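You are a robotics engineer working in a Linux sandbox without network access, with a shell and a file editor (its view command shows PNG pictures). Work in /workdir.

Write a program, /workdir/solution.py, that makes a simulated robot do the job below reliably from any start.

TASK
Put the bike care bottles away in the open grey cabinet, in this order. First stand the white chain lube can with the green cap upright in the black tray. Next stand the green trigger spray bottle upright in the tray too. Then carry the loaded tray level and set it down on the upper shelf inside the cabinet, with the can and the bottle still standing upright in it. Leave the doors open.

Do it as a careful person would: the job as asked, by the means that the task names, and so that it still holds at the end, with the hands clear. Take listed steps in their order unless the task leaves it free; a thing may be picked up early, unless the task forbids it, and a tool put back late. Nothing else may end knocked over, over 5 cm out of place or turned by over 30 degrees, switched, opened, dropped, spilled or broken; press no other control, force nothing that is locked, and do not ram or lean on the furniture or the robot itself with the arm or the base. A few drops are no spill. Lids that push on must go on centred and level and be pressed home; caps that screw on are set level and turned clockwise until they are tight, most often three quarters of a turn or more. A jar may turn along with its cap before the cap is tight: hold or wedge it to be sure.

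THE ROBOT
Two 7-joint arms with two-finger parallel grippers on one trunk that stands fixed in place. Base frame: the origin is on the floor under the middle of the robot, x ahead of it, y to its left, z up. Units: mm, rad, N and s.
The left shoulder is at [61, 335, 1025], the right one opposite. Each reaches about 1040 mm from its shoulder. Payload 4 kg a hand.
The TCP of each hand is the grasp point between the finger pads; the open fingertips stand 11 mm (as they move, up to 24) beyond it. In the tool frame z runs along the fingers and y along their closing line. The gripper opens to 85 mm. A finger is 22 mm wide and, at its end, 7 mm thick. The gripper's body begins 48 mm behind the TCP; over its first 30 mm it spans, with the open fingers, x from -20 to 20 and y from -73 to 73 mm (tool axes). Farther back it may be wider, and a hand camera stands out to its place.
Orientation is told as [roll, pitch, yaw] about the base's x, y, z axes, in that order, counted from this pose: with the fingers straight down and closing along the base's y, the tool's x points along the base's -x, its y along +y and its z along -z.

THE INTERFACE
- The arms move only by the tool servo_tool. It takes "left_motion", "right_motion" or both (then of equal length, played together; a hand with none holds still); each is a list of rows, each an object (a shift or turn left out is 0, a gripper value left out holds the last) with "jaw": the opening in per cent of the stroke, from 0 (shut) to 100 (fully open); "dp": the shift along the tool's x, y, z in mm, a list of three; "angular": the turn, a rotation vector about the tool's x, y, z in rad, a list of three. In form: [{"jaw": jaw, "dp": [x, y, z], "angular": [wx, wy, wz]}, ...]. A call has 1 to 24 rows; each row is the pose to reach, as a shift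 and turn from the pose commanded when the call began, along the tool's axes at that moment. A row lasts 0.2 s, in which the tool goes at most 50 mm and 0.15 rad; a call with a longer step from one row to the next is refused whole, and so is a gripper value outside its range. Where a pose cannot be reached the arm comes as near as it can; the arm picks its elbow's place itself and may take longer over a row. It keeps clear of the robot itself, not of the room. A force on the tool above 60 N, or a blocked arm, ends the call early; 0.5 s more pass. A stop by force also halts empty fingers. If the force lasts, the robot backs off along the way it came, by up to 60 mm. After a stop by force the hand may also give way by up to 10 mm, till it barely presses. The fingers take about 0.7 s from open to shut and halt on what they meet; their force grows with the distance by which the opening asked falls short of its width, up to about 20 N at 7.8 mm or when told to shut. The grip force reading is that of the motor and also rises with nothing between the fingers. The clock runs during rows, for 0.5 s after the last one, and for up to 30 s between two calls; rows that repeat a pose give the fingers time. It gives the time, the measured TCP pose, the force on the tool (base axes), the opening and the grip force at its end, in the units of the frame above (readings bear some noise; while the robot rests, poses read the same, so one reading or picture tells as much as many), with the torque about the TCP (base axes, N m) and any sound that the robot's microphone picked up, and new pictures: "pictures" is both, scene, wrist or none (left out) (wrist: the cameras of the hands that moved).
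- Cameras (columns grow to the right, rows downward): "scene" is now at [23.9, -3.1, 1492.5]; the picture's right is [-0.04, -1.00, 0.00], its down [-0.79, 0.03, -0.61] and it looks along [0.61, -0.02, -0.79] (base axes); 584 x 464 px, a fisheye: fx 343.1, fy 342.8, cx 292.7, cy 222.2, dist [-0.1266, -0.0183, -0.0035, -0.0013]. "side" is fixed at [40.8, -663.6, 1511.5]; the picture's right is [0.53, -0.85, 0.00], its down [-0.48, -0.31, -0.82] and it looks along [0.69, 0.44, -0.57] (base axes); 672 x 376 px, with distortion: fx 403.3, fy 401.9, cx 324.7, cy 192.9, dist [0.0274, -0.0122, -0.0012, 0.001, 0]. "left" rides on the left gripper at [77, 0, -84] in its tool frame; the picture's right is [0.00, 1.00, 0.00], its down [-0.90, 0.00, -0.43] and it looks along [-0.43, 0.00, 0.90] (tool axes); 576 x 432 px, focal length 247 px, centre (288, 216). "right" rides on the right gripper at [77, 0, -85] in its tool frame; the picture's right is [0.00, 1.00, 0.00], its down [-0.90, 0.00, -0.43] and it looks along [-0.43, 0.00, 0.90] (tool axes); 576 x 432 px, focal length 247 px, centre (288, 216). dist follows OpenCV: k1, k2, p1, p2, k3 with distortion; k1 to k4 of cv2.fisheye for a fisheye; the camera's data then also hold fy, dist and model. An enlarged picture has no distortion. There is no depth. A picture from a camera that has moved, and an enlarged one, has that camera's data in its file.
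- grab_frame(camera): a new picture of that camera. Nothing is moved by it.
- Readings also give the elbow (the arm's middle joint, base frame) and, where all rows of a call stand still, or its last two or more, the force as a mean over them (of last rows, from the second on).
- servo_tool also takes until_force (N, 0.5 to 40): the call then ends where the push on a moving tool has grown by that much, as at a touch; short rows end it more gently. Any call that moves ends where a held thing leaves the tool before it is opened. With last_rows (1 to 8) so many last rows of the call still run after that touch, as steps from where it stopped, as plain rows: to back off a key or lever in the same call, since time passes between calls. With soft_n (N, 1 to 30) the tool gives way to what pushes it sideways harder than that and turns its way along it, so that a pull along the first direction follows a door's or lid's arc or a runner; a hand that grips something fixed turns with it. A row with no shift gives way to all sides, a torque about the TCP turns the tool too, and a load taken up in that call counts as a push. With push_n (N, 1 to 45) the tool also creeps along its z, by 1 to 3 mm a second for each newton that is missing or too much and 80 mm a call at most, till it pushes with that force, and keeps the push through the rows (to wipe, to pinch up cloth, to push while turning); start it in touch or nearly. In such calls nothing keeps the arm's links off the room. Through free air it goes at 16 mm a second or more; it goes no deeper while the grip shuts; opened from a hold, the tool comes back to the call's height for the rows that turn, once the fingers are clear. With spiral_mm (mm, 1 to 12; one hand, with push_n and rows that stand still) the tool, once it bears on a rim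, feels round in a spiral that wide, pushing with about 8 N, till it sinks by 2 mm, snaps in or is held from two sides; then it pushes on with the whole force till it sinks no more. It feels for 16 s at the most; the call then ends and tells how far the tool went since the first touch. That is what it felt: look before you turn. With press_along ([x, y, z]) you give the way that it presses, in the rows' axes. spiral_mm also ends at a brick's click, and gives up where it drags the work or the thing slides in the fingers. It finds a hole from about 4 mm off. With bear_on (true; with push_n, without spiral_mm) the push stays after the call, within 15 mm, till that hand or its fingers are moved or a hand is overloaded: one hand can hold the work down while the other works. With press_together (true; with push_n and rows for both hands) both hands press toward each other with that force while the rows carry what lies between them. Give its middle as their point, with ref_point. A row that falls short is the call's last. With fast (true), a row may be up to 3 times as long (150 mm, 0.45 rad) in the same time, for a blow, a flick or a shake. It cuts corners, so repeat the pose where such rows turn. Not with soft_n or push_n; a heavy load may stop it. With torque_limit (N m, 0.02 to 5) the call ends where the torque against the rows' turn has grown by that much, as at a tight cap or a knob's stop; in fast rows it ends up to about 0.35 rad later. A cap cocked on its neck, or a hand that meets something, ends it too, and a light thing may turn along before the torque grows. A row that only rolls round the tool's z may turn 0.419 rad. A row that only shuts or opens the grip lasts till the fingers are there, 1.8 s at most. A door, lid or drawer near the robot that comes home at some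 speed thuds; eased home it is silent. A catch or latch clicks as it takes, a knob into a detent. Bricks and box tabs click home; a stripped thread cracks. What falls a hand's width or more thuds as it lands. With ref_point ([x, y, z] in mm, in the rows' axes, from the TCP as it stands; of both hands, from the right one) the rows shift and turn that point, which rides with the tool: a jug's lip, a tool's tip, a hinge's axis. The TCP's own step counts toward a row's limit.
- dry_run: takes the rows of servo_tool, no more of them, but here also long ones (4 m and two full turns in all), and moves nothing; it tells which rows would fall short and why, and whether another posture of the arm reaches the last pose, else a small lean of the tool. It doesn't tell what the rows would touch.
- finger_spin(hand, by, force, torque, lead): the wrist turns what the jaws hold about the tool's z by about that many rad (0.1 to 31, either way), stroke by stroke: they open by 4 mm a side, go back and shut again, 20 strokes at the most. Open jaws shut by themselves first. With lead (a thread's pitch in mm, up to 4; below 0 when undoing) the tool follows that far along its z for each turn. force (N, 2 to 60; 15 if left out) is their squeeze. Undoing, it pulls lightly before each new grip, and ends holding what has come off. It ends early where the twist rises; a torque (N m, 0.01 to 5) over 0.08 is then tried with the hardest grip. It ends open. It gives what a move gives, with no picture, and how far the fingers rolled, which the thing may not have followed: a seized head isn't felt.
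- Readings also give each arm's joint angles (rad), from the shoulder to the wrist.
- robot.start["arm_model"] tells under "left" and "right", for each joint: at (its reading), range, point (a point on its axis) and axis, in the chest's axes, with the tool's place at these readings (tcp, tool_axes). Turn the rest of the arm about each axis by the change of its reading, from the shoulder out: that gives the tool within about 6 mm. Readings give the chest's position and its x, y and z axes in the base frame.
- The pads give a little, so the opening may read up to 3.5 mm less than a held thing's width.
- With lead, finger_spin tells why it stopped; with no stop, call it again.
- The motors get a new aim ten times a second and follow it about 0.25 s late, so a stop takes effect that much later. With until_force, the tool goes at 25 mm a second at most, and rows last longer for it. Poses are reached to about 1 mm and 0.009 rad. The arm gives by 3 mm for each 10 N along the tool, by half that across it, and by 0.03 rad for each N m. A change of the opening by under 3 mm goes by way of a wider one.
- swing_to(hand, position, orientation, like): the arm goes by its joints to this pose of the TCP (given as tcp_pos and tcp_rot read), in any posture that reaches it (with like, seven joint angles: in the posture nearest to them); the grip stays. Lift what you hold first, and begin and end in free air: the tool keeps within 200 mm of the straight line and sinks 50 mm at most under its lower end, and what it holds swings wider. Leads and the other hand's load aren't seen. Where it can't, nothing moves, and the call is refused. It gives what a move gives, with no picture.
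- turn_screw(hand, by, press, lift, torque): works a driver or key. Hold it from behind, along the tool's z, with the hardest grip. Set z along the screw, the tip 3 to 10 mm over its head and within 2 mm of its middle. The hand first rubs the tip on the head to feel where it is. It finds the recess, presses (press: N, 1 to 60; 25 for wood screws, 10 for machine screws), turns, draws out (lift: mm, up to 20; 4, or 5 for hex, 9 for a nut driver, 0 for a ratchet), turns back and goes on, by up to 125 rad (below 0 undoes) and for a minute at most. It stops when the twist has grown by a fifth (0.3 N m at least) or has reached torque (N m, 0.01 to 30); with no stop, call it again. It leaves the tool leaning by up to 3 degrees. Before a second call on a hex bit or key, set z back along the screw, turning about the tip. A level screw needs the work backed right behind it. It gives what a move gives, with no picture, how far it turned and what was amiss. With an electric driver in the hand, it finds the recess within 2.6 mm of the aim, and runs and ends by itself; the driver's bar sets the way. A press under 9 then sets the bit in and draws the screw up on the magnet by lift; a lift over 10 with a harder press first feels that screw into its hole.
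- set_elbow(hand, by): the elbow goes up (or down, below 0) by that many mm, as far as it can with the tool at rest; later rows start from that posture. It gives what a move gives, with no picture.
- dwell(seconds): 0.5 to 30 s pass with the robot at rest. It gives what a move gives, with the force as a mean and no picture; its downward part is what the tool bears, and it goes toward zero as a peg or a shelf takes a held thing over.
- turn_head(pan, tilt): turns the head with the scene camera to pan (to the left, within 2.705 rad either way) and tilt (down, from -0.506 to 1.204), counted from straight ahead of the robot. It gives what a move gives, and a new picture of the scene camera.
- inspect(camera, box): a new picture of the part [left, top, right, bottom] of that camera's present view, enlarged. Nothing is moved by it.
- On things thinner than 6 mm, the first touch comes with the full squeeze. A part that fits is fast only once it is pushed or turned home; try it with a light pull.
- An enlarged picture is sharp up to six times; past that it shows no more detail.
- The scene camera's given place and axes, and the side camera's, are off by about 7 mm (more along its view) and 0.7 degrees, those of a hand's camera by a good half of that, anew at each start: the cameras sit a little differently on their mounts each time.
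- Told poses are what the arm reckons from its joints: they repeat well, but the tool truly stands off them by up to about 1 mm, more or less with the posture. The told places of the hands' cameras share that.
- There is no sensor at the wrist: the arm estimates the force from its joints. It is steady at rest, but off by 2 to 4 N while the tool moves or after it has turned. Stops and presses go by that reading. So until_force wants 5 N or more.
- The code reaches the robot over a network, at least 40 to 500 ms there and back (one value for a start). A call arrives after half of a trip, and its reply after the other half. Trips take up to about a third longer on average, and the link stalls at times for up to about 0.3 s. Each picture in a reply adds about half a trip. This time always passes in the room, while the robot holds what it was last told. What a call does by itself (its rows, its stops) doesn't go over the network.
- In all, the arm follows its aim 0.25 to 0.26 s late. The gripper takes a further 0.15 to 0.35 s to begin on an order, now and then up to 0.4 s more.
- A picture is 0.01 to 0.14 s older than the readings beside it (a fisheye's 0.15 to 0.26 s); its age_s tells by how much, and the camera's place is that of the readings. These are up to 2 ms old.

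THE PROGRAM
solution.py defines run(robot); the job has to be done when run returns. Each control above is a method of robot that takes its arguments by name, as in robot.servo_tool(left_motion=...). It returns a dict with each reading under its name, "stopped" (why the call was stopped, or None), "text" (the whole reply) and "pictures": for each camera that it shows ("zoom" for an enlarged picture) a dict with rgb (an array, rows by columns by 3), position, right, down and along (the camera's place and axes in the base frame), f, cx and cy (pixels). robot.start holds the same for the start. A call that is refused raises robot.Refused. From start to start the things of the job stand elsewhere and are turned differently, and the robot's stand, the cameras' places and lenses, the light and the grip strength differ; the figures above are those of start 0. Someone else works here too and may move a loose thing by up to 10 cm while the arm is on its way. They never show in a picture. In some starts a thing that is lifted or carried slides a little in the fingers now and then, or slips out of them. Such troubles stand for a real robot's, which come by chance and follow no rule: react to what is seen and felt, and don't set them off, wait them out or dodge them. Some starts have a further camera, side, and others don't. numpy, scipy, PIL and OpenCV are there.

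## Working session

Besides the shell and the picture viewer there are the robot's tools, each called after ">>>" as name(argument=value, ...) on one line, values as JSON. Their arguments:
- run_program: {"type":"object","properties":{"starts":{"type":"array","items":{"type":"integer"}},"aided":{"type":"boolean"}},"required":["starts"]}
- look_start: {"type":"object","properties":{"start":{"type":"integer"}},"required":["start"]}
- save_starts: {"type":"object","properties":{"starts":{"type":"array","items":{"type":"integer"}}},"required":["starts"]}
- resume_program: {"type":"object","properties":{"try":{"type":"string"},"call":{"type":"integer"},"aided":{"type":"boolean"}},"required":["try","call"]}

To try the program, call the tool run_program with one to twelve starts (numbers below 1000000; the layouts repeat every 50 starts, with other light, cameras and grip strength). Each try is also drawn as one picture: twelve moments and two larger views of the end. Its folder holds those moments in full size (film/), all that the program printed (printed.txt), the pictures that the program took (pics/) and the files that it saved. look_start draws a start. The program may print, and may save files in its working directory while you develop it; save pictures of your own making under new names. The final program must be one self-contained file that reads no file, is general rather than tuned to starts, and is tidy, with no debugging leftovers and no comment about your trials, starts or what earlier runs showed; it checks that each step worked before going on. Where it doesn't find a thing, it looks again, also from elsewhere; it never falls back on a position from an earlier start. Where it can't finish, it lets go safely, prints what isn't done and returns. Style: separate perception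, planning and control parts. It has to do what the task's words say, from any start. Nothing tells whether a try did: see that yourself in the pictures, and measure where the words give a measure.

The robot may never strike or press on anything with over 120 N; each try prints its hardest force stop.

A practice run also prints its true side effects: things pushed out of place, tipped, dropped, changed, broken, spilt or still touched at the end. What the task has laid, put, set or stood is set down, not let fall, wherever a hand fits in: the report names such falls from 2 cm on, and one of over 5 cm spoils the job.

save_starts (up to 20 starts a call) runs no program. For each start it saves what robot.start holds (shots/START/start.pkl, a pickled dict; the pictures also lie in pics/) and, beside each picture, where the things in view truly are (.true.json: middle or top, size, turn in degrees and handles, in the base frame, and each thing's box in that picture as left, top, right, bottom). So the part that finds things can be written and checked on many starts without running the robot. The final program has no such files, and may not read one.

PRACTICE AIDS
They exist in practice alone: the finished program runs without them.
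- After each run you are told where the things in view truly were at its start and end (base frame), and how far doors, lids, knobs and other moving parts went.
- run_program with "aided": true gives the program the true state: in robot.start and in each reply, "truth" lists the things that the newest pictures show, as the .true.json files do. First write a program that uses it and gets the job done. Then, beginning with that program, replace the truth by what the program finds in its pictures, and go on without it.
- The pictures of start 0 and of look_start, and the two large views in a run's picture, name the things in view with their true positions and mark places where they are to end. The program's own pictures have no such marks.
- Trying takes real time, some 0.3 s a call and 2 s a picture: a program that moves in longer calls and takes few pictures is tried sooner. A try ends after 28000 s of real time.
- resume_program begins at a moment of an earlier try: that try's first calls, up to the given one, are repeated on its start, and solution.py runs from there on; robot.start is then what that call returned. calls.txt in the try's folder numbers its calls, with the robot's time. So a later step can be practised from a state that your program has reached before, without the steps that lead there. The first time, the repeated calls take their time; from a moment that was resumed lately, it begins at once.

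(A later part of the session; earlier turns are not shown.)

>>> run_program(starts=[147,151,152,153,154,155,156,157,158,159,160,161])

```text
start 147: the program ran to its end; ended at 273 s after 188 calls; force stops 0; side effects: none; picture: runs/047_start147/film.png
truly, at the start (base frame, mm): chain lube can middle [850.0, 89.0, 981.0], turned -78.0 degrees; gear tray top [644.0, -97.0, 903.0], turned 126.0 degrees; bike cleaner bottle middle [804.0, -366.0, 1012.0], turned 117.0 degrees; gear tray middle [644.0, -97.0, 917.0], turned 126.0 degrees; top garage cabinet shelf top [777.0, -120.0, 482.0], turned -90.0 degrees; lid middle [850.0, 89.0, 1053.0], turned -78.0 degrees
truly, at the end (base frame, mm): chain lube can middle [721.0, -117.0, 567.0], turned -109.0 degrees; gear tray top [672.0, -115.0, 485.0], turned 88.0 degrees; bike cleaner bottle middle [646.0, -114.0, 598.0], turned 178.0 degrees; gear tray middle [672.0, -115.0, 499.0], turned 88.0 degrees; top garage cabinet shelf top [777.0, -120.0, 482.0], turned -90.0 degrees; bike cleaner bottle trigger middle [676.0, -115.0, 666.0], turned to -0.0 degrees (shut 0.0, open 20.0); lid middle [721.0, -117.0, 639.0], turned -109.0 degrees; funnel middle [836.0, -36.0, 544.0], turned -96.0 degrees; masking tape middle [826.0, -224.0, 494.0], turned -88.0 degrees; left garage cabinet door middle [369.0, 265.0, 470.0], turned to 105.0 degrees (shut 0.0, open 105.0); right garage cabinet door middle [369.0, -506.0, 470.0], turned to 105.0 degrees (shut 0.0, open 105.0)
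truly, parts that move: bike cleaner bottle trigger turns from 0 (shut) to 20 (open) degrees: -0 at the start, -0 to -0 on the way, -0 at the end; top tool cabinet drawer slides from 0 (shut) to 375 (open) mm: 0 at the start, 0 to 0 on the way, 0 at the end; second tool cabinet drawer slides from 0 (shut) to 375 (open) mm: 0 at the start, 0 to 0 on the way, 0 at the end; left garage cabinet door turns from 0 (shut) to 105 (open) degrees: 105 at the start, 105 to 105 on the way, 105 at the end; right garage cabinet door turns from 0 (shut) to 105 (open) degrees: 105 at the start, 105 to 105 on the way, 105 at the end
   slid tray 5 look 35
The loaded tray stands on the upper shelf.

start 151: the program ran to its end; ended at 355 s after 287 calls; force stops 0; side effects: none; picture: runs/047_start151/film.png
truly, at the start (base frame, mm): chain lube can middle [658.0, 191.0, 981.0], turned -57.0 degrees; gear tray top [717.0, -33.0, 903.0], turned 32.0 degrees; bike cleaner bottle middle [761.0, -310.0, 1012.0], turned -58.0 degrees; gear tray middle [717.0, -33.0, 917.0], turned 32.0 degrees; top garage cabinet shelf top [777.0, -120.0, 482.0], turned -90.0 degrees; bike cleaner bottle trigger middle [745.0, -284.0, 1080.0], turned to -0.0 degrees (shut 0.0, open 20.0); lid middle [658.0, 191.0, 1053.0], turned -57.0 degrees
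truly, at the end (base frame, mm): chain lube can middle [720.0, -113.0, 567.0], turned -57.0 degrees; gear tray top [673.0, -114.0, 485.0], turned 91.0 degrees; bike cleaner bottle middle [628.0, -114.0, 598.0], turned 2.0 degrees; gear tray middle [673.0, -114.0, 499.0], turned 91.0 degrees; top garage cabinet shelf top [777.0, -120.0, 482.0], turned -90.0 degrees; bike cleaner bottle trigger middle [597.0, -115.0, 666.0], turned to -0.0 degrees (shut 0.0, open 20.0); lid middle [720.0, -113.0, 639.0], turned -57.0 degrees; masking tape middle [826.0, -224.0, 494.0], turned -88.0 degrees; left garage cabinet door middle [369.0, 265.0, 470.0], turned to 105.0 degrees (shut 0.0, open 105.0); right garage cabinet door middle [369.0, -506.0, 470.0], turned to 105.0 degrees (shut 0.0, open 105.0)
truly, parts that move: bike cleaner bottle trigger turns from 0 (shut) to 20 (open) degrees: -0 at the start, -0 to -0 on the way, -0 at the end; left garage cabinet door turns from 0 (shut) to 105 (open) degrees: 105 at the start, 105 to 105 on the way, 105 at the end; right garage cabinet door turns from 0 (shut) to 105 (open) degrees: 105 at the start, 105 to 105 on the way, 105 at the end
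   snag 29 row 5 (right hand): the force on the tool changed
   slid bottle 21 look 30
Setback: the bottle is slipping out of the fingers.
Setback: a swing went astray (None).
   slid tray 6 look 57
The loaded tray stands on the upper shelf.

start 152: the program ran to its end; ended at 281 s after 253 calls; force stops 0; side effects: none; picture: runs/047_start152/film.png
truly, at the start (base frame, mm): chain lube can middle [662.0, 133.0, 981.0], turned -67.0 degrees; gear tray top [855.0, 58.0, 903.0], turned -110.0 degrees; bike cleaner bottle middle [640.0, -201.0, 1012.0], turned -23.0 degrees; gear tray middle [855.0, 58.0, 917.0], turned -110.0 degrees; top garage cabinet shelf top [777.0, -120.0, 482.0], turned -90.0 degrees; lid middle [662.0, 133.0, 1053.0], turned -67.0 degrees; bike cleaner bottle trigger middle [612.0, -189.0, 1080.0], turned to -0.0 degrees (shut 0.0, open 20.0)
truly, at the end (base frame, mm): chain lube can middle [737.0, 46.0, 567.0], turned -86.0 degrees; gear tray top [688.0, 38.0, 485.0], turned -80.0 degrees; bike cleaner bottle middle [644.0, 31.0, 598.0], turned 8.0 degrees; gear tray middle [688.0, 38.0, 499.0], turned -80.0 degrees; top garage cabinet shelf top [777.0, -120.0, 482.0], turned -90.0 degrees; bike cleaner bottle trigger middle [614.0, 26.0, 666.0], turned to -0.0 degrees (shut 0.0, open 20.0); lid middle [737.0, 46.0, 639.0], turned -86.0 degrees; masking tape middle [826.0, -224.0, 494.0], turned -88.0 degrees; left garage cabinet door middle [369.0, 265.0, 470.0], turned to 105.0 degrees (shut 0.0, open 105.0); funnel middle [870.0, -7.0, 544.0], turned -96.0 degrees
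truly, parts that move: bike cleaner bottle trigger turns from 0 (shut) to 20 (open) degrees: -0 at the start, -0 to -0 on the way, -0 at the end; left garage cabinet door turns from 0 (shut) to 105 (open) degrees: 105 at the start, 105 to 105 on the way, 105 at the end
   slid tray 17 look 8
The tray slid in the fingers; gripping it again.
   slid tray 10 look 50
The loaded tray stands on the upper shelf.

start 153: the program ran to its end; ended at 299 s after 247 calls; force stops 0; side effects: none; picture: runs/047_start153/film.png
truly, at the start (base frame, mm): chain lube can middle [799.0, 163.0, 981.0], turned -65.0 degrees; gear tray top [771.0, -84.0, 903.0], turned -53.0 degrees; bike cleaner bottle middle [885.0, -343.0, 1012.0], turned 125.0 degrees; gear tray middle [771.0, -84.0, 917.0], turned -53.0 degrees; top garage cabinet shelf top [777.0, -120.0, 482.0], turned -90.0 degrees
truly, at the end (base frame, mm): chain lube can middle [722.0, -37.0, 567.0], turned -59.0 degrees; bike cleaner bottle middle [646.0, -40.0, 598.0], turned -176.0 degrees; gear tray middle [673.0, -38.0, 499.0], turned -88.0 degrees; top garage cabinet shelf top [777.0, -120.0, 482.0], turned -90.0 degrees; bike cleaner bottle trigger middle [677.0, -38.0, 666.0], turned to -0.0 degrees (shut 0.0, open 20.0); lid middle [722.0, -37.0, 639.0], turned -59.0 degrees; left garage cabinet door middle [369.0, 265.0, 470.0], turned to 105.0 degrees (shut 0.0, open 105.0); masking tape middle [826.0, -224.0, 494.0], turned -88.0 degrees; funnel middle [887.0, -7.0, 544.0], turned -96.0 degrees; right garage cabinet door middle [369.0, -506.0, 470.0], turned to 105.0 degrees (shut 0.0, open 105.0)
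truly, parts that move: bike cleaner bottle trigger turns from 0 (shut) to 20 (open) degrees: -0 at the start, -0 to -0 on the way, -0 at the end; left garage cabinet door turns from 0 (shut) to 105 (open) degrees: 105 at the start, 105 to 105 on the way, 105 at the end; right garage cabinet door turns from 0 (shut) to 105 (open) degrees: 105 at the start, 105 to 105 on the way, 105 at the end
   slid can 22 look 17
The can slid in the fingers; gripping it again.
The loaded tray stands on the upper shelf.

start 154: the program ran to its end; ended at 291 s after 188 calls; force stops 0; side effects: none; picture: runs/047_start154/film.png
truly, at the start (base frame, mm): chain lube can middle [789.0, 120.0, 981.0], turned -48.0 degrees; gear tray top [767.0, -80.0, 903.0], turned -114.0 degrees; bike cleaner bottle middle [812.0, -321.0, 1012.0], turned -157.0 degrees; gear tray middle [767.0, -80.0, 917.0], turned -114.0 degrees; top garage cabinet shelf top [777.0, -120.0, 482.0], turned -90.0 degrees; bike cleaner bottle trigger middle [840.0, -309.0, 1080.0], turned to -0.0 degrees (shut 0.0, open 20.0)
truly, at the end (base frame, mm): chain lube can middle [722.0, -8.0, 567.0], turned -18.0 degrees; bike cleaner bottle middle [647.0, -10.0, 598.0], turned 180.0 degrees; gear tray middle [675.0, -9.0, 499.0], turned -90.0 degrees; top garage cabinet shelf top [777.0, -120.0, 482.0], turned -90.0 degrees; bike cleaner bottle trigger middle [677.0, -10.0, 666.0], turned to -0.0 degrees (shut 0.0, open 20.0); lid middle [722.0, -8.0, 639.0], turned -18.0 degrees; left garage cabinet door middle [369.0, 265.0, 470.0], turned to 105.0 degrees (shut 0.0, open 105.0); funnel middle [836.0, 56.0, 544.0], turned -96.0 degrees; masking tape middle [826.0, -224.0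, 494.0], turned -88.0 degrees
truly, parts that move: bike cleaner bottle trigger turns from 0 (shut) to 20 (open) degrees: -0 at the start, -0 to -0 on the way, -0 at the end; left garage cabinet door turns from 0 (shut) to 105 (open) degrees: 105 at the start, 105 to 105 on the way, 105 at the end; right garage cabinet door turns from 0 (shut) to 105 (open) degrees: 105 at the start, 105 to 105 on the way, 105 at the end
   slid tray 4 look 36
   slid tray 4 look 37
The loaded tray stands on the upper shelf.

start 155: the program ran to its end; ended at 359 s after 299 calls; force stops 0; side effects: none; picture: runs/047_start155/film.png
truly, at the start (base frame, mm): chain lube can middle [754.0, 185.0, 981.0], turned 137.0 degrees; gear tray top [660.0, -224.0, 903.0], turned 129.0 degrees; bike cleaner bottle middle [662.0, -414.0, 1012.0], turned -160.0 degrees; gear tray middle [660.0, -224.0, 917.0], turned 129.0 degrees; top garage cabinet shelf top [777.0, -120.0, 482.0], turned -90.0 degrees; grease remover jug middle [790.0, 550.0, 1094.0], turned -90.0 degrees; lid middle [790.0, 550.0, 1220.0], turned -90.0 degrees; bike cleaner bottle trigger middle [691.0, -403.0, 1080.0], turned to -0.0 degrees (shut 0.0, open 20.0); top tool cabinet drawer middle [661.0, 750.0, 872.0], slid to 0.0 (shut 0.0, open 375.0); second tool cabinet drawer middle [661.0, 750.0, 779.0], slid to 0.0 (shut 0.0, open 375.0)
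truly, at the end (base frame, mm): chain lube can middle [743.0, -94.0, 567.0], turned 127.0 degrees; bike cleaner bottle middle [670.0, -80.0, 598.0], turned 171.0 degrees; gear tray middle [695.0, -84.0, 499.0], turned 79.0 degrees; top garage cabinet shelf top [777.0, -120.0, 482.0], turned -90.0 degrees; bike cleaner bottle trigger middle [700.0, -85.0, 666.0], turned to -0.0 degrees (shut 0.0, open 20.0); lid middle [743.0, -94.0, 639.0], turned 127.0 degrees; funnel middle [836.0, 96.0, 544.0], turned -96.0 degrees; masking tape middle [826.0, -224.0, 494.0], turned -88.0 degrees; left garage cabinet door middle [369.0, 266.0, 470.0], turned to 105.0 degrees (shut 0.0, open 105.0); right garage cabinet door middle [369.0, -506.0, 470.0], turned to 105.0 degrees (shut 0.0, open 105.0)
truly, parts that move: bike cleaner bottle trigger turns from 0 (shut) to 20 (open) degrees: -0 at the start, -0 to -0 on the way, -0 at the end; top tool cabinet drawer slides from 0 (shut) to 375 (open) mm: 0 at the start, 0 to 0 on the way, 0 at the end; second tool cabinet drawer slides from 0 (shut) to 375 (open) mm: 0 at the start, 0 to 0 on the way, 0 at the end; left garage cabinet door turns from 0 (shut) to 105 (open) degrees: 105 at the start, 105 to 105 on the way, 105 at the end; right garage cabinet door turns from 0 (shut) to 105 (open) degrees: 105 at the start, 105 to 105 on the way, 105 at the end
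   slid tray 11 look 8
The tray slid in the fingers; gripping it again.
   slid bottle 19 look 34
Setback: the bottle is slipping out of the fingers.
   slid tray 5 look 59
The loaded tray stands on the upper shelf.

start 156: the program ran to its end; ended at 286 s after 237 calls; force stops 0; side effects: none; picture: runs/047_start156/film.png
truly, at the start (base frame, mm): chain lube can middle [820.0, 198.0, 981.0], turned 19.0 degrees; gear tray top [632.0, -151.0, 903.0], turned -87.0 degrees; bike cleaner bottle middle [819.0, -198.0, 1012.0], turned 56.0 degrees; gear tray middle [632.0, -151.0, 917.0], turned -87.0 degrees; top garage cabinet shelf top [777.0, -120.0, 482.0], turned -90.0 degrees; lid middle [820.0, 198.0, 1053.0], turned 19.0 degrees; bike cleaner bottle trigger middle [802.0, -223.0, 1080.0], turned to -0.0 degrees (shut 0.0, open 20.0)
truly, at the end (base frame, mm): chain lube can middle [742.0, -45.0, 567.0], turned 10.0 degrees; gear tray top [694.0, -38.0, 485.0], turned -100.0 degrees; bike cleaner bottle middle [652.0, -29.0, 598.0], turned -11.0 degrees; gear tray middle [694.0, -38.0, 499.0], turned -100.0 degrees; top garage cabinet shelf top [777.0, -120.0, 482.0], turned -90.0 degrees; bike cleaner bottle trigger middle [622.0, -23.0, 666.0], turned to -0.0 degrees (shut 0.0, open 20.0); lid middle [742.0, -45.0, 639.0], turned 10.0 degrees; masking tape middle [826.0, -224.0, 494.0], turned -88.0 degrees; left garage cabinet door middle [369.0, 266.0, 470.0], turned to 105.0 degrees (shut 0.0, open 105.0); funnel middle [875.0, -7.0, 544.0], turned -96.0 degrees; right garage cabinet door middle [369.0, -506.0, 470.0], turned to 105.0 degrees (shut 0.0, open 105.0)
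truly, parts that move: bike cleaner bottle trigger turns from 0 (shut) to 20 (open) degrees: -0 at the start, -0 to -0 on the way, -0 at the end; top tool cabinet drawer slides from 0 (shut) to 375 (open) mm: 0 at the start, 0 to 0 on the way, 0 at the end; left garage cabinet door turns from 0 (shut) to 105 (open) degrees: 105 at the start, 105 to 105 on the way, 105 at the end; right garage cabinet door turns from 0 (shut) to 105 (open) degrees: 105 at the start, 105 to 105 on the way, 105 at the end
   slid tray 6 look 46
The loaded tray stands on the upper shelf.

start 157: the program ran to its end; ended at 515 s after 305 calls; force stops 0; side effects: none; picture: runs/047_start157/film.png
truly, at the start (base frame, mm): chain lube can middle [629.0, -51.0, 981.0], turned -177.0 degrees; gear tray top [783.0, -205.0, 903.0], turned -86.0 degrees; bike cleaner bottle middle [843.0, -420.0, 1012.0], turned 150.0 degrees; gear tray middle [783.0, -205.0, 917.0], turned -86.0 degrees; top garage cabinet shelf top [777.0, -120.0, 482.0], turned -90.0 degrees; lid middle [629.0, -51.0, 1053.0], turned -177.0 degrees
truly, at the end (base frame, mm): chain lube can middle [723.0, -119.0, 567.0], turned -169.0 degrees; gear tray top [675.0, -114.0, 485.0], turned -91.0 degrees; bike cleaner bottle middle [648.0, -111.0, 598.0], turned -175.0 degrees; gear tray middle [675.0, -114.0, 499.0], turned -91.0 degrees; top garage cabinet shelf top [777.0, -120.0, 482.0], turned -90.0 degrees; bike cleaner bottle trigger middle [678.0, -108.0, 666.0], turned to -0.0 degrees (shut 0.0, open 20.0); lid middle [723.0, -119.0, 639.0], turned -169.0 degrees; masking tape middle [826.0, -224.0, 494.0], turned -88.0 degrees; funnel middle [836.0, -75.0, 544.0], turned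 -96.0 degrees; right garage cabinet door middle [369.0, -506.0, 470.0], turned to 105.0 degrees (shut 0.0, open 105.0); left garage cabinet door middle [369.0, 266.0, 470.0], turned to 105.0 degrees (shut 0.0, open 105.0)
truly, parts that move: bike cleaner bottle trigger turns from 0 (shut) to 20 (open) degrees: -0 at the start, -0 to -0 on the way, -0 at the end; right garage cabinet door turns from 0 (shut) to 105 (open) degrees: 105 at the start, 105 to 105 on the way, 105 at the end; left garage cabinet door turns from 0 (shut) to 105 (open) degrees: 105 at the start, 105 to 105 on the way, 105 at the end
   snag 17 row 5 (left hand): the force on the tool changed 
   slid can 33 look 18
Setback: the can is slipping out of the fingers.
Setback: a swing went astray (None).
The loaded tray stands on the upper shelf.

start 158: the program ran to its end; ended at 300 s after 243 calls; force stops 0; side effects: none; picture: runs/047_start158/film.png
truly, at the start (base frame, mm): chain lube can middle [762.0, 33.0, 981.0], turned -11.0 degrees; gear tray top [672.0, -136.0, 903.0], turned 71.0 degrees; bike cleaner bottle middle [661.0, -408.0, 1012.0], turned 130.0 degrees; gear tray middle [672.0, -136.0, 917.0], turned 71.0 degrees; top garage cabinet shelf top [777.0, -120.0, 482.0], turned -90.0 degrees; bike cleaner bottle trigger middle [681.0, -432.0, 1080.0], turned to -0.0 degrees (shut 0.0, open 20.0); lid middle [762.0, 33.0, 1053.0], turned -11.0 degrees
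truly, at the end (base frame, mm): chain lube can middle [734.0, -151.0, 567.0], turned 10.0 degrees; gear tray top [688.0, -143.0, 485.0], turned 79.0 degrees; bike cleaner bottle middle [660.0, -137.0, 598.0], turned 169.0 degrees; gear tray middle [688.0, -143.0, 499.0], turned 79.0 degrees; top garage cabinet shelf top [777.0, -120.0, 482.0], turned -90.0 degrees; bike cleaner bottle trigger middle [690.0, -143.0, 666.0], turned to -0.0 degrees (shut 0.0, open 20.0); lid middle [734.0, -151.0, 639.0], turned 10.0 degrees; funnel middle [792.0, -7.0, 544.0], turned -96.0 degrees; masking tape middle [829.0, -224.0, 494.0], turned -87.0 degrees; left garage cabinet door middle [369.0, 266.0, 470.0], turned to 105.0 degrees (shut 0.0, open 105.0); right garage cabinet door middle [369.0, -506.0, 470.0], turned to 105.0 degrees (shut 0.0, open 105.0)
truly, parts that move: bike cleaner bottle trigger turns from 0 (shut) to 20 (open) degrees: -0 at the start, -0 to -0 on the way, -0 at the end; left garage cabinet door turns from 0 (shut) to 105 (open) degrees: 105 at the start, 105 to 105 on the way, 105 at the end; right garage cabinet door turns from 0 (shut) to 105 (open) degrees: 105 at the start, 105 to 105 on the way, 105 at the end
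The loaded tray stands on the upper shelf.

start 159: the program ran to its end; ended at 301 s after 186 calls; force stops 0; side effects: none; picture: runs/047_start159/film.png
truly, at the start (base frame, mm): chain lube can middle [781.0, 221.0, 981.0], turned 110.0 degrees; gear tray top [667.0, -48.0, 903.0], turned -83.0 degrees; bike cleaner bottle middle [784.0, -403.0, 1012.0], turned -139.0 degrees; gear tray middle [667.0, -48.0, 917.0], turned -83.0 degrees; top garage cabinet shelf top [777.0, -120.0, 482.0], turned -90.0 degrees
truly, at the end (base frame, mm): chain lube can middle [721.0, -113.0, 567.0], turned 112.0 degrees; gear tray top [673.0, -115.0, 485.0], turned -90.0 degrees; bike cleaner bottle middle [646.0, -113.0, 598.0], turned 178.0 degrees; gear tray middle [673.0, -115.0, 499.0], turned -90.0 degrees; top garage cabinet shelf top [777.0, -120.0, 482.0], turned -90.0 degrees; bike cleaner bottle trigger middle [677.0, -114.0, 666.0], turned to -0.0 degrees (shut 0.0, open 20.0); lid middle [721.0, -113.0, 639.0], turned 112.0 degrees; funnel middle [836.0, 90.0, 544.0], turned -96.0 degrees; masking tape middle [826.0, -224.0, 494.0], turned -88.0 degrees; left garage cabinet door middle [369.0, 265.0, 470.0], turned to 105.0 degrees (shut 0.0, open 105.0); right garage cabinet door middle [369.0, -506.0, 470.0], turned to 105.0 degrees (shut 0.0, open 105.0)
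truly, parts that move: bike cleaner bottle trigger turns from 0 (shut) to 20 (open) degrees: -0 at the start, -0 to -0 on the way, -0 at the end; left garage cabinet door turns from 0 (shut) to 105 (open) degrees: 105 at the start, 105 to 105 on the way, 105 at the end; right garage cabinet door turns from 0 (shut) to 105 (open) degrees: 105 at the start, 105 to 105 on the way, 105 at the end
The loaded tray stands on the upper shelf.

start 160: the program ran to its end; ended at 288 s after 228 calls; force stops 0; side effects: none; picture: runs/047_start160/film.png
truly, at the start (base frame, mm): chain lube can middle [738.0, 115.0, 981.0], turned -40.0 degrees; gear tray top [734.0, -179.0, 903.0], turned 1.0 degrees; bike cleaner bottle middle [674.0, -391.0, 1012.0], turned -116.0 degrees; gear tray middle [734.0, -179.0, 917.0], turned 1.0 degrees; top garage cabinet shelf top [777.0, -120.0, 482.0], turned -90.0 degrees; grease remover jug middle [790.0, 550.0, 1094.0], turned -90.0 degrees; lid middle [790.0, 550.0, 1220.0], turned -90.0 degrees; top tool cabinet drawer middle [661.0, 750.0, 872.0], slid to 0.0 (shut 0.0, open 375.0); bike cleaner bottle trigger middle [687.0, -364.0, 1080.0], turned to -0.0 degrees (shut 0.0, open 20.0); second tool cabinet drawer middle [661.0, 750.0, 779.0], slid to 0.0 (shut 0.0, open 375.0)
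truly, at the end (base frame, mm): chain lube can middle [719.0, -159.0, 567.0], turned -40.0 degrees; gear tray top [672.0, -160.0, 485.0], turned -90.0 degrees; bike cleaner bottle middle [643.0, -162.0, 598.0], turned 179.0 degrees; gear tray middle [672.0, -160.0, 499.0], turned -90.0 degrees; top garage cabinet shelf top [777.0, -120.0, 482.0], turned -90.0 degrees; bike cleaner bottle trigger middle [674.0, -163.0, 666.0], turned to -0.0 degrees (shut 0.0, open 20.0); lid middle [719.0, -159.0, 639.0], turned -40.0 degrees; funnel middle [797.0, -7.0, 544.0], turned -96.0 degrees; masking tape middle [828.0, -224.0, 494.0], turned -88.0 degrees; right garage cabinet door middle [369.0, -506.0, 470.0], turned to 105.0 degrees (shut 0.0, open 105.0); left garage cabinet door middle [369.0, 266.0, 470.0], turned to 105.0 degrees (shut 0.0, open 105.0)
truly, parts that move: top tool cabinet drawer slides from 0 (shut) to 375 (open) mm: 0 at the start, 0 to 0 on the way, 0 at the end; bike cleaner bottle trigger turns from 0 (shut) to 20 (open) degrees: -0 at the start, -0 to -0 on the way, -0 at the end; second tool cabinet drawer slides from 0 (shut) to 375 (open) mm: 0 at the start, 0 to 0 on the way, 0 at the end; left garage cabinet door turns from 0 (shut) to 105 (open) degrees: 105 at the start, 105 to 105 on the way, 105 at the end; right garage cabinet door turns from 0 (shut) to 105 (open) degrees: 105 at the start, 105 to 105 on the way, 105 at the end
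   slid tray 4 look 44
The loaded tray stands on the upper shelf.

start 161: the program ran to its end; ended at 299 s after 230 calls; force stops 0; side effects: none; picture: runs/047_start161/film.png
truly, at the start (base frame, mm): chain lube can middle [866.0, 76.0, 981.0], turned 117.0 degrees; gear tray top [791.0, -203.0, 903.0], turned 173.0 degrees; bike cleaner bottle middle [627.0, -330.0, 1012.0], turned -95.0 degrees; gear tray middle [791.0, -203.0, 917.0], turned 173.0 degrees; top garage cabinet shelf top [777.0, -120.0, 482.0], turned -90.0 degrees; bike cleaner bottle trigger middle [629.0, -299.0, 1080.0], turned to -0.0 degrees (shut 0.0, open 20.0); lid middle [866.0, 76.0, 1053.0], turned 117.0 degrees
truly, at the end (base frame, mm): chain lube can middle [723.0, -101.0, 567.0], turned 118.0 degrees; gear tray top [673.0, -101.0, 485.0], turned -90.0 degrees; bike cleaner bottle middle [647.0, -102.0, 598.0], turned 180.0 degrees; gear tray middle [673.0, -101.0, 499.0], turned -90.0 degrees; top garage cabinet shelf top [777.0, -120.0, 482.0], turned -90.0 degrees; bike cleaner bottle trigger middle [678.0, -102.0, 666.0], turned to -0.0 degrees (shut 0.0, open 20.0); lid middle [723.0, -101.0, 639.0], turned 118.0 degrees; masking tape middle [826.0, -224.0, 494.0], turned -88.0 degrees; funnel middle [836.0, -55.0, 544.0], turned -96.0 degrees; left garage cabinet door middle [369.0, 266.0, 470.0], turned to 105.0 degrees (shut 0.0, open 105.0); right garage cabinet door middle [369.0, -506.0, 470.0], turned to 105.0 degrees (shut 0.0, open 105.0)
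truly, parts that move: bike cleaner bottle trigger turns from 0 (shut) to 20 (open) degrees: -0 at the start, -0 to -0 on the way, -0 at the end; left garage cabinet door turns from 0 (shut) to 105 (open) degrees: 105 at the start, 105 to 105 on the way, 105 at the end; right garage cabinet door turns from 0 (shut) to 105 (open) degrees: 105 at the start, 105 to 105 on the way, 105 at the end
   slid tray 4 look 43
The loaded tray stands on the upper shelf.
```

```bash
cd /workdir && cat mk.sh && wc -l src/*.py && grep 'swing off' runs/*/log.txt | tail -20; ls runs | tail -20
```

```text
#!/bin/bash
# mk.sh [final]
cd /workdir; P="src/a_head.py src/b_sight.py src/c_plan.py src/d_control.py src/e_job.py"
if [ "$1" = final ]; then ./build.sh solution.py $P; else ./build.sh solution.py $P dev/spy.py; fi
python -c "import ast;ast.parse(open('solution.py').read())" && python -m pyflakes solution.py 2>/dev/null | head
   358 src/a_head.py
   476 src/b_sight.py
   582 src/c_plan.py
   111 src/d_control.py
   380 src/e_job.py
  1907 total
runs/037_start115/log.txt:   swing off 0.39 left from [-0.35, 1.06, -1.27, 1.52, -0.11, 1.07, 1.62] like [-0.73, 1.28, -1.65, 1.66, -0.18, 0.88, 1.42] got [-0.74, 1.14, -1.49, 1.66, -0.42, 0.94, 1.62] t: 17.1 | left_tcp_pos: [455.4, 52.1, 1156.6] | left_tcp_rot: [0.515, 1.497, 1.838] | left_contact_force: [0.2, -1.4, 1.5] | left_torque: [0.21, -0.24, -0.22] | left_grip_width: 85.0 | left_finger_force: 0.1 | left_joint angles: [-0.738, 1.143, -1.489, 1.66, -0.424, 0.935, 1.625] | left_elbow: [334.0, 594.0, 1205.1
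runs/037_start115/log.txt:   swing off 0.67 right from [-0.36, -0.05, 0.07, 1.36, 0.0, 1.83, -2.71] like [-0.38, -0.63, 0.39, 1.42, 0.8, 1.44, 0.61] got [-0.81, -0.53, 0.41, 1.42, 0.42, 1.24, 0.89] t: 30.1 | left_tcp_pos: [455.8, 51.6, 1156.4] | left_tcp_rot: [0.516, 1.499, 1.84] | left_contact_force: [0.1, -1.1, 0.1] | left_torque: [0.0, -0.1, -0.28] | left_grip_width: 85.0 | left_finger_force: 0.1 | left_joint angles: [-0.737, 1.145, -1.489, 1.658, -0.424, 0.937, 1.627] | left_elbow: [334.1, 593.9, 1203.9] | 
runs/037_start115/log.txt:   swing off 1.66 right from [-0.46, -0.71, 0.63, 1.44, 0.14, 1.08, 0.52] like [-0.18, -0.93, 0.66, 1.52, -0.07, 0.94, 0.02] got [-0.87, -0.44, 1.04, 1.53, -1.12, 1.45, 0.76] t: 42.1 | left_tcp_pos: [455.7, 51.6, 1156.4] | left_tcp_rot: [0.517, 1.499, 1.84] | left_contact_force: [2.6, -0.5, 0.9] | left_torque: [0.03, -0.05, -0.38] | left_grip_width: 85.0 | left_finger_force: 0.1 | left_joint angles: [-0.737, 1.145, -1.489, 1.658, -0.424, 0.937, 1.627] | left_elbow: [334.1, 593.9, 1203.9
runs/037_start115/log.txt:   swing off 0.84 right from [-0.76, -0.47, 0.87, 1.74, -0.26, 1.27, 0.3] like [-0.57, -0.75, 0.43, 1.87, -0.72, 0.48, 0.27] got [-1.01, -0.62, 0.42, 1.87, -1.22, 0.82, 0.64] t: 178.8 | left_tcp_pos: [455.7, 51.6, 1156.4] | left_tcp_rot: [0.516, 1.499, 1.84] | left_contact_force: [1.4, -0.5, 2.4] | left_torque: [0.22, -0.15, -0.33] | left_grip_width: 85.0 | left_finger_force: 0.1 | left_joint angles: [-0.737, 1.145, -1.489, 1.658, -0.422, 0.937, 1.627] | left_elbow: [334.1, 594.1, 1204.
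runs/037_start115/log.txt:   swing off 1.27 right from [-0.52, -0.28, 0.72, 1.29, 0.12, 0.94, -0.01] like [-0.17, -0.91, 0.59, 1.41, 0.42, 1.03, -0.08] got [-0.63, -0.62, 0.91, 1.42, -0.46, 1.04, 0.58] t: 191.7 | left_tcp_pos: [455.8, 51.6, 1156.4] | left_tcp_rot: [0.519, 1.499, 1.841] | left_contact_force: [1.5, -1.4, 1.6] | left_torque: [0.07, -0.14, -0.31] | left_grip_width: 85.0 | left_finger_force: 0.0 | left_joint angles: [-0.737, 1.145, -1.489, 1.658, -0.422, 0.937, 1.627] | left_elbow: [334.1, 594.1, 1203
runs/037_start115/log.txt:   swing off 0.70 right from [-0.11, -0.22, 0.31, 1.75, -1.64, -0.33, 1.18] like [-0.38, -0.61, 0.62, 1.75, -1.08, 0.26, 0.87] got [-0.79, -0.47, 0.56, 1.75, -1.48, 0.57, 1.08] t: 517.1 | left_tcp_pos: [455.7, 51.6, 1156.4] | left_tcp_rot: [0.517, 1.499, 1.84] | left_contact_force: [1.3, 0.3, 2.1] | left_torque: [0.19, -0.19, -0.2] | left_grip_width: 85.0 | left_finger_force: 0.2 | left_joint angles: [-0.737, 1.145, -1.489, 1.658, -0.422, 0.937, 1.627] | left_elbow: [335.0, 594.2, 1204.1]
runs/037_start165/log.txt:   swing off 0.39 left from [-0.34, 1.04, -1.27, 1.5, -0.12, 1.11, 1.61] like [-0.73, 1.28, -1.65, 1.66, -0.18, 0.88, 1.42] got [-0.74, 1.15, -1.49, 1.66, -0.42, 0.93, 1.63] t: 18.4 | left_tcp_pos: [455.5, 51.9, 1156.7] | left_tcp_rot: [0.559, 1.503, 1.885] | left_contact_force: [-0.8, -2.5, 0.3] | left_torque: [0.1, -0.16, 0.42] | left_grip_width: 85.3 | left_finger_force: 0.1 | left_joint angles: [-0.74, 1.15, -1.492, 1.663, -0.424, 0.93, 1.628] | left_elbow: [333.9, 596.1, 1202.0] | r
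runs/037_start165/log.txt:   swing off 1.66 right from [-0.49, -0.36, 0.24, 1.55, -0.09, 1.15, -0.05] like [-0.18, -0.93, 0.66, 1.52, -0.07, 0.94, 0.02] got [-0.87, -0.44, 1.04, 1.52, -1.12, 1.46, 0.76] t: 168.7 | left_tcp_pos: [455.4, 51.5, 1156.3] | left_tcp_rot: [0.566, 1.505, 1.89] | left_contact_force: [-0.3, -3.6, 0.0] | left_torque: [-0.02, -0.24, 0.28] | left_grip_width: 85.3 | left_finger_force: 0.1 | left_joint angles: [-0.738, 1.152, -1.492, 1.663, -0.422, 0.93, 1.628] | left_elbow: [335.2, 595.0, 1202.
runs/037_start165/log.txt:   swing off 0.85 right from [-0.76, -0.48, 0.87, 1.74, -0.26, 1.26, 0.3] like [-0.57, -0.75, 0.43, 1.87, -0.72, 0.48, 0.26] got [-1.01, -0.62, 0.42, 1.87, -1.22, 0.82, 0.64] t: 234.8 | left_tcp_pos: [455.5, 51.5, 1156.3] | left_tcp_rot: [0.566, 1.504, 1.89] | left_contact_force: [-0.4, -1.9, 0.6] | left_torque: [0.11, -0.21, 0.44] | left_grip_width: 85.3 | left_finger_force: 0.1 | left_joint angles: [-0.738, 1.152, -1.492, 1.663, -0.422, 0.93, 1.628] | left_elbow: [335.2, 595.0, 1202.0
runs/037_start165/log.txt:   swing off 0.42 right from [-0.9, -0.8, 0.86, 1.19, -0.84, 1.54, 0.14] like [-0.67, -1.09, 0.67, 1.2, -0.6, 1.49, 0.0] got [-0.8, -0.98, 0.89, 1.2, -0.85, 1.63, 0.16] t: 241.0 | left_tcp_pos: [455.3, 51.5, 1156.3] | left_tcp_rot: [0.567, 1.505, 1.892] | left_contact_force: [-1.0, -2.3, -0.4] | left_torque: [0.06, -0.19, 0.62] | left_grip_width: 85.3 | left_finger_force: 0.0 | left_joint angles: [-0.738, 1.152, -1.492, 1.663, -0.422, 0.93, 1.628] | left_elbow: [335.2, 595.0, 1202
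runs/037_start165/log.txt:   swing off 1.20 right from [-0.8, -0.98, 0.89, 1.2, -0.85, 1.63, 0.16] like [-0.45, -1.37, 0.49, 1.21, -0.36, 1.43, -0.13] got [-0.77, -1.07, 1.17, 1.23, -1.04, 1.81, 0.3] t: 242.5 | left_tcp_pos: [455.4, 51.5, 1156.3] | left_tcp_rot: [0.567, 1.505, 1.892] | left_contact_force: [-1.4, -1.3, 0.6] | left_torque: [0.1, -0.2, 0.67] | left_grip_width: 85.3 | left_finger_force: 0.1 | left_joint angles: [-0.738, 1.152, -1.492, 1.663, -0.422, 0.93, 1.628] | left_elbow: [335.2, 595.0, 1202.0]
runs/037_start165/log.txt:   swing off 0.95 right from [-0.77, -1.07, 1.17, 1.23, -1.04, 1.81, 0.3] like [-0.7, -0.97, 0.76, 1.45, -0.26, 1.46, 0.36] got [-1.05, -0.64, 1.13, 1.45, -0.74, 1.74, 0.84] t: 245.5 | left_tcp_pos: [455.5, 51.5, 1156.3] | left_tcp_rot: [0.563, 1.503, 1.888] | left_contact_force: [-1.5, -2.9, 0.0] | left_torque: [0.01, -0.14, 0.59] | left_grip_width: 85.3 | left_finger_force: 0.1 | left_joint angles: [-0.738, 1.152, -1.492, 1.663, -0.422, 0.93, 1.628] | left_elbow: [335.2, 595.0, 1202.
runs/037_start165/log.txt:   swing off 0.44 right from [-0.31, -0.7, 1.26, 1.09, -0.9, 1.62, 0.57] like [0.03, -0.86, 1.14, 1.25, -0.98, 1.34, 0.58] got [-0.05, -0.7, 1.37, 1.25, -1.24, 1.54, 0.67] t: 252.4 | left_tcp_pos: [455.5, 51.5, 1156.3] | left_tcp_rot: [0.566, 1.504, 1.89] | left_contact_force: [0.0, -1.5, 0.4] | left_torque: [0.01, -0.19, 0.53] | left_grip_width: 85.3 | left_finger_force: 0.1 | left_joint angles: [-0.738, 1.152, -1.492, 1.663, -0.422, 0.93, 1.628] | left_elbow: [335.2, 595.0, 1202.0]
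runs/039_start115/log.txt:   swing off 0.38 left from [-0.35, 1.06, -1.26, 1.52, -0.12, 1.07, 1.63] like [-0.73, 1.28, -1.65, 1.66, -0.18, 0.88, 1.42] got [-0.74, 1.15, -1.5, 1.66, -0.42, 0.93, 1.63] t: 15.7 | left_tcp_pos: [456.0, 51.9, 1156.9] | left_tcp_rot: [0.466, 1.503, 1.792] | left_contact_force: [2.4, -3.0, -0.2] | left_torque: [-0.14, -0.12, -0.55] | left_grip_width: 85.0 | left_finger_force: 0.1 | left_joint angles: [-0.74, 1.15, -1.496, 1.662, -0.419, 0.93, 1.627] | left_elbow: [334.0, 595.0, 1203.1
runs/039_start265/log.txt:   swing off 0.43 left from [-0.34, 1.01, -1.27, 1.52, -0.12, 1.12, 1.6] like [-0.73, 1.28, -1.65, 1.66, -0.18, 0.88, 1.42] got [-0.74, 1.13, -1.47, 1.66, -0.45, 0.95, 1.65] t: 17.5 | left_tcp_pos: [455.8, 52.1, 1156.7] | left_tcp_rot: [0.569, 1.501, 1.89] | left_contact_force: [0.8, -3.7, -0.2] | left_torque: [0.1, 0.2, 0.17] | left_grip_width: 85.2 | left_finger_force: 0.0 | left_joint angles: [-0.737, 1.134, -1.471, 1.656, -0.447, 0.946, 1.646] | left_elbow: [333.0, 592.9, 1208.2] | r
runs/039_start315/log.txt:   swing off 0.41 left from [-0.34, 1.05, -1.24, 1.53, -0.13, 1.06, 1.64] like [-0.73, 1.28, -1.65, 1.66, -0.18, 0.88, 1.42] got [-0.74, 1.14, -1.48, 1.66, -0.44, 0.94, 1.64] t: 22.2 | left_tcp_pos: [455.4, 51.9, 1156.7] | left_tcp_rot: [0.511, 1.498, 1.839] | left_contact_force: [3.6, -3.2, -1.5] | left_torque: [-0.3, -0.16, -0.52] | left_grip_width: 85.3 | left_finger_force: 0.1 | left_joint angles: [-0.74, 1.136, -1.482, 1.663, -0.436, 0.935, 1.637] | left_elbow: [331.9, 594.0, 1208.
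runs/040_start134/log.txt:   swing off 1.03 right from [-0.72, 0.68, -1.24, 1.38, -0.11, 1.05, -0.27] like [-1.34, 0.87, -1.92, 1.5, -0.43, 0.93, -0.1] got [-1.43, 0.48, -1.43, 1.49, -1.05, 1.3, 0.3] t: 166.1 | left_tcp_pos: [587.8, 241.5, 1357.5] | left_tcp_rot: [0.531, 0.817, 3.065] | left_contact_force: [3.4, -4.9, 0.2] | left_torque: [-0.14, 0.57, 0.41] | left_grip_width: 85.3 | left_finger_force: 0.0 | left_joint angles: [-1.082, 0.405, -1.475, 1.087, -0.04, 1.161, 0.11] | left_elbow: [125.1, 475.9, 1414.1
runs/040_start139/log.txt:   swing off 0.24 right from [-0.89, 0.66, -0.48, 1.27, -0.87, 0.5, 0.93] like [-0.53, 0.53, -0.71, 1.72, -1.38, -0.03, 1.28] got [-0.54, 0.53, -0.73, 1.72, -1.21, -0.04, 1.11] t: 347.8 | left_tcp_pos: [591.6, 35.1, 983.9] | left_tcp_rot: [0.255, 0.628, -3.027] | left_contact_force: [-0.6, -2.0, 1.8] | left_torque: [0.31, 0.07, -0.07] | left_grip_width: 26.3 | left_finger_force: 0.1 | left_joint angles: [0.606, 0.408, 0.012, 1.791, 0.552, 0.34, -1.093] | left_elbow: [200.0, 239.1, 1411.2]
runs/047_start151/log.txt:   swing off 1.09 left from [-1.18, 0.74, -1.6, 1.22, -0.1, 0.97, 0.63] like [-1.02, 0.85, -1.56, 1.33, -0.34, 0.4, 0.76] got [-0.94, 0.6, -1.1, 1.34, -1.12, 0.64, 1.25] t: 268.5 | left_tcp_pos: [730.3, 277.4, 1359.3] | left_tcp_rot: [1.566, 1.156, -2.314] | left_contact_force: [-1.6, 0.7, 0.6] | left_torque: [-0.11, 0.36, 0.01] | left_grip_width: 25.6 | left_finger_force: 0.1 | left_joint angles: [-0.944, 0.602, -1.098, 1.337, -1.117, 0.635, 1.251] | left_elbow: [190.0, 523.9, 137
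runs/047_start157/log.txt:   swing off 1.25 right from [-1.12, 0.5, -1.08, 0.61, -0.16, 1.26, 0.14] like [-1.21, 0.7, -1.22, 1.02, -0.52, 0.56, 0.64] got [-0.92, 0.5, -0.41, 1.03, -1.29, 0.84, 0.96] t: 385.9 | left_tcp_pos: [597.3, -145.0, 986.5] | left_tcp_rot: [0.253, 0.558, -3.075] | left_contact_force: [-1.2, -4.6, 0.0] | left_torque: [0.74, -0.41, 0.77] | left_grip_width: 25.9 | left_finger_force: 0.0 | left_joint angles: [0.586, 0.717, -0.461, 1.262, 0.829, 0.801, -1.326] | left_elbow: [292.1, 182.9, 134
042_start133
043_start133
044_start116
044_start133
044_start147
044_start148
044_start149
044_start150
047_start147
047_start151
047_start152
047_start153
047_start154
047_start155
047_start156
047_start157
047_start158
047_start159
047_start160
047_start161
```

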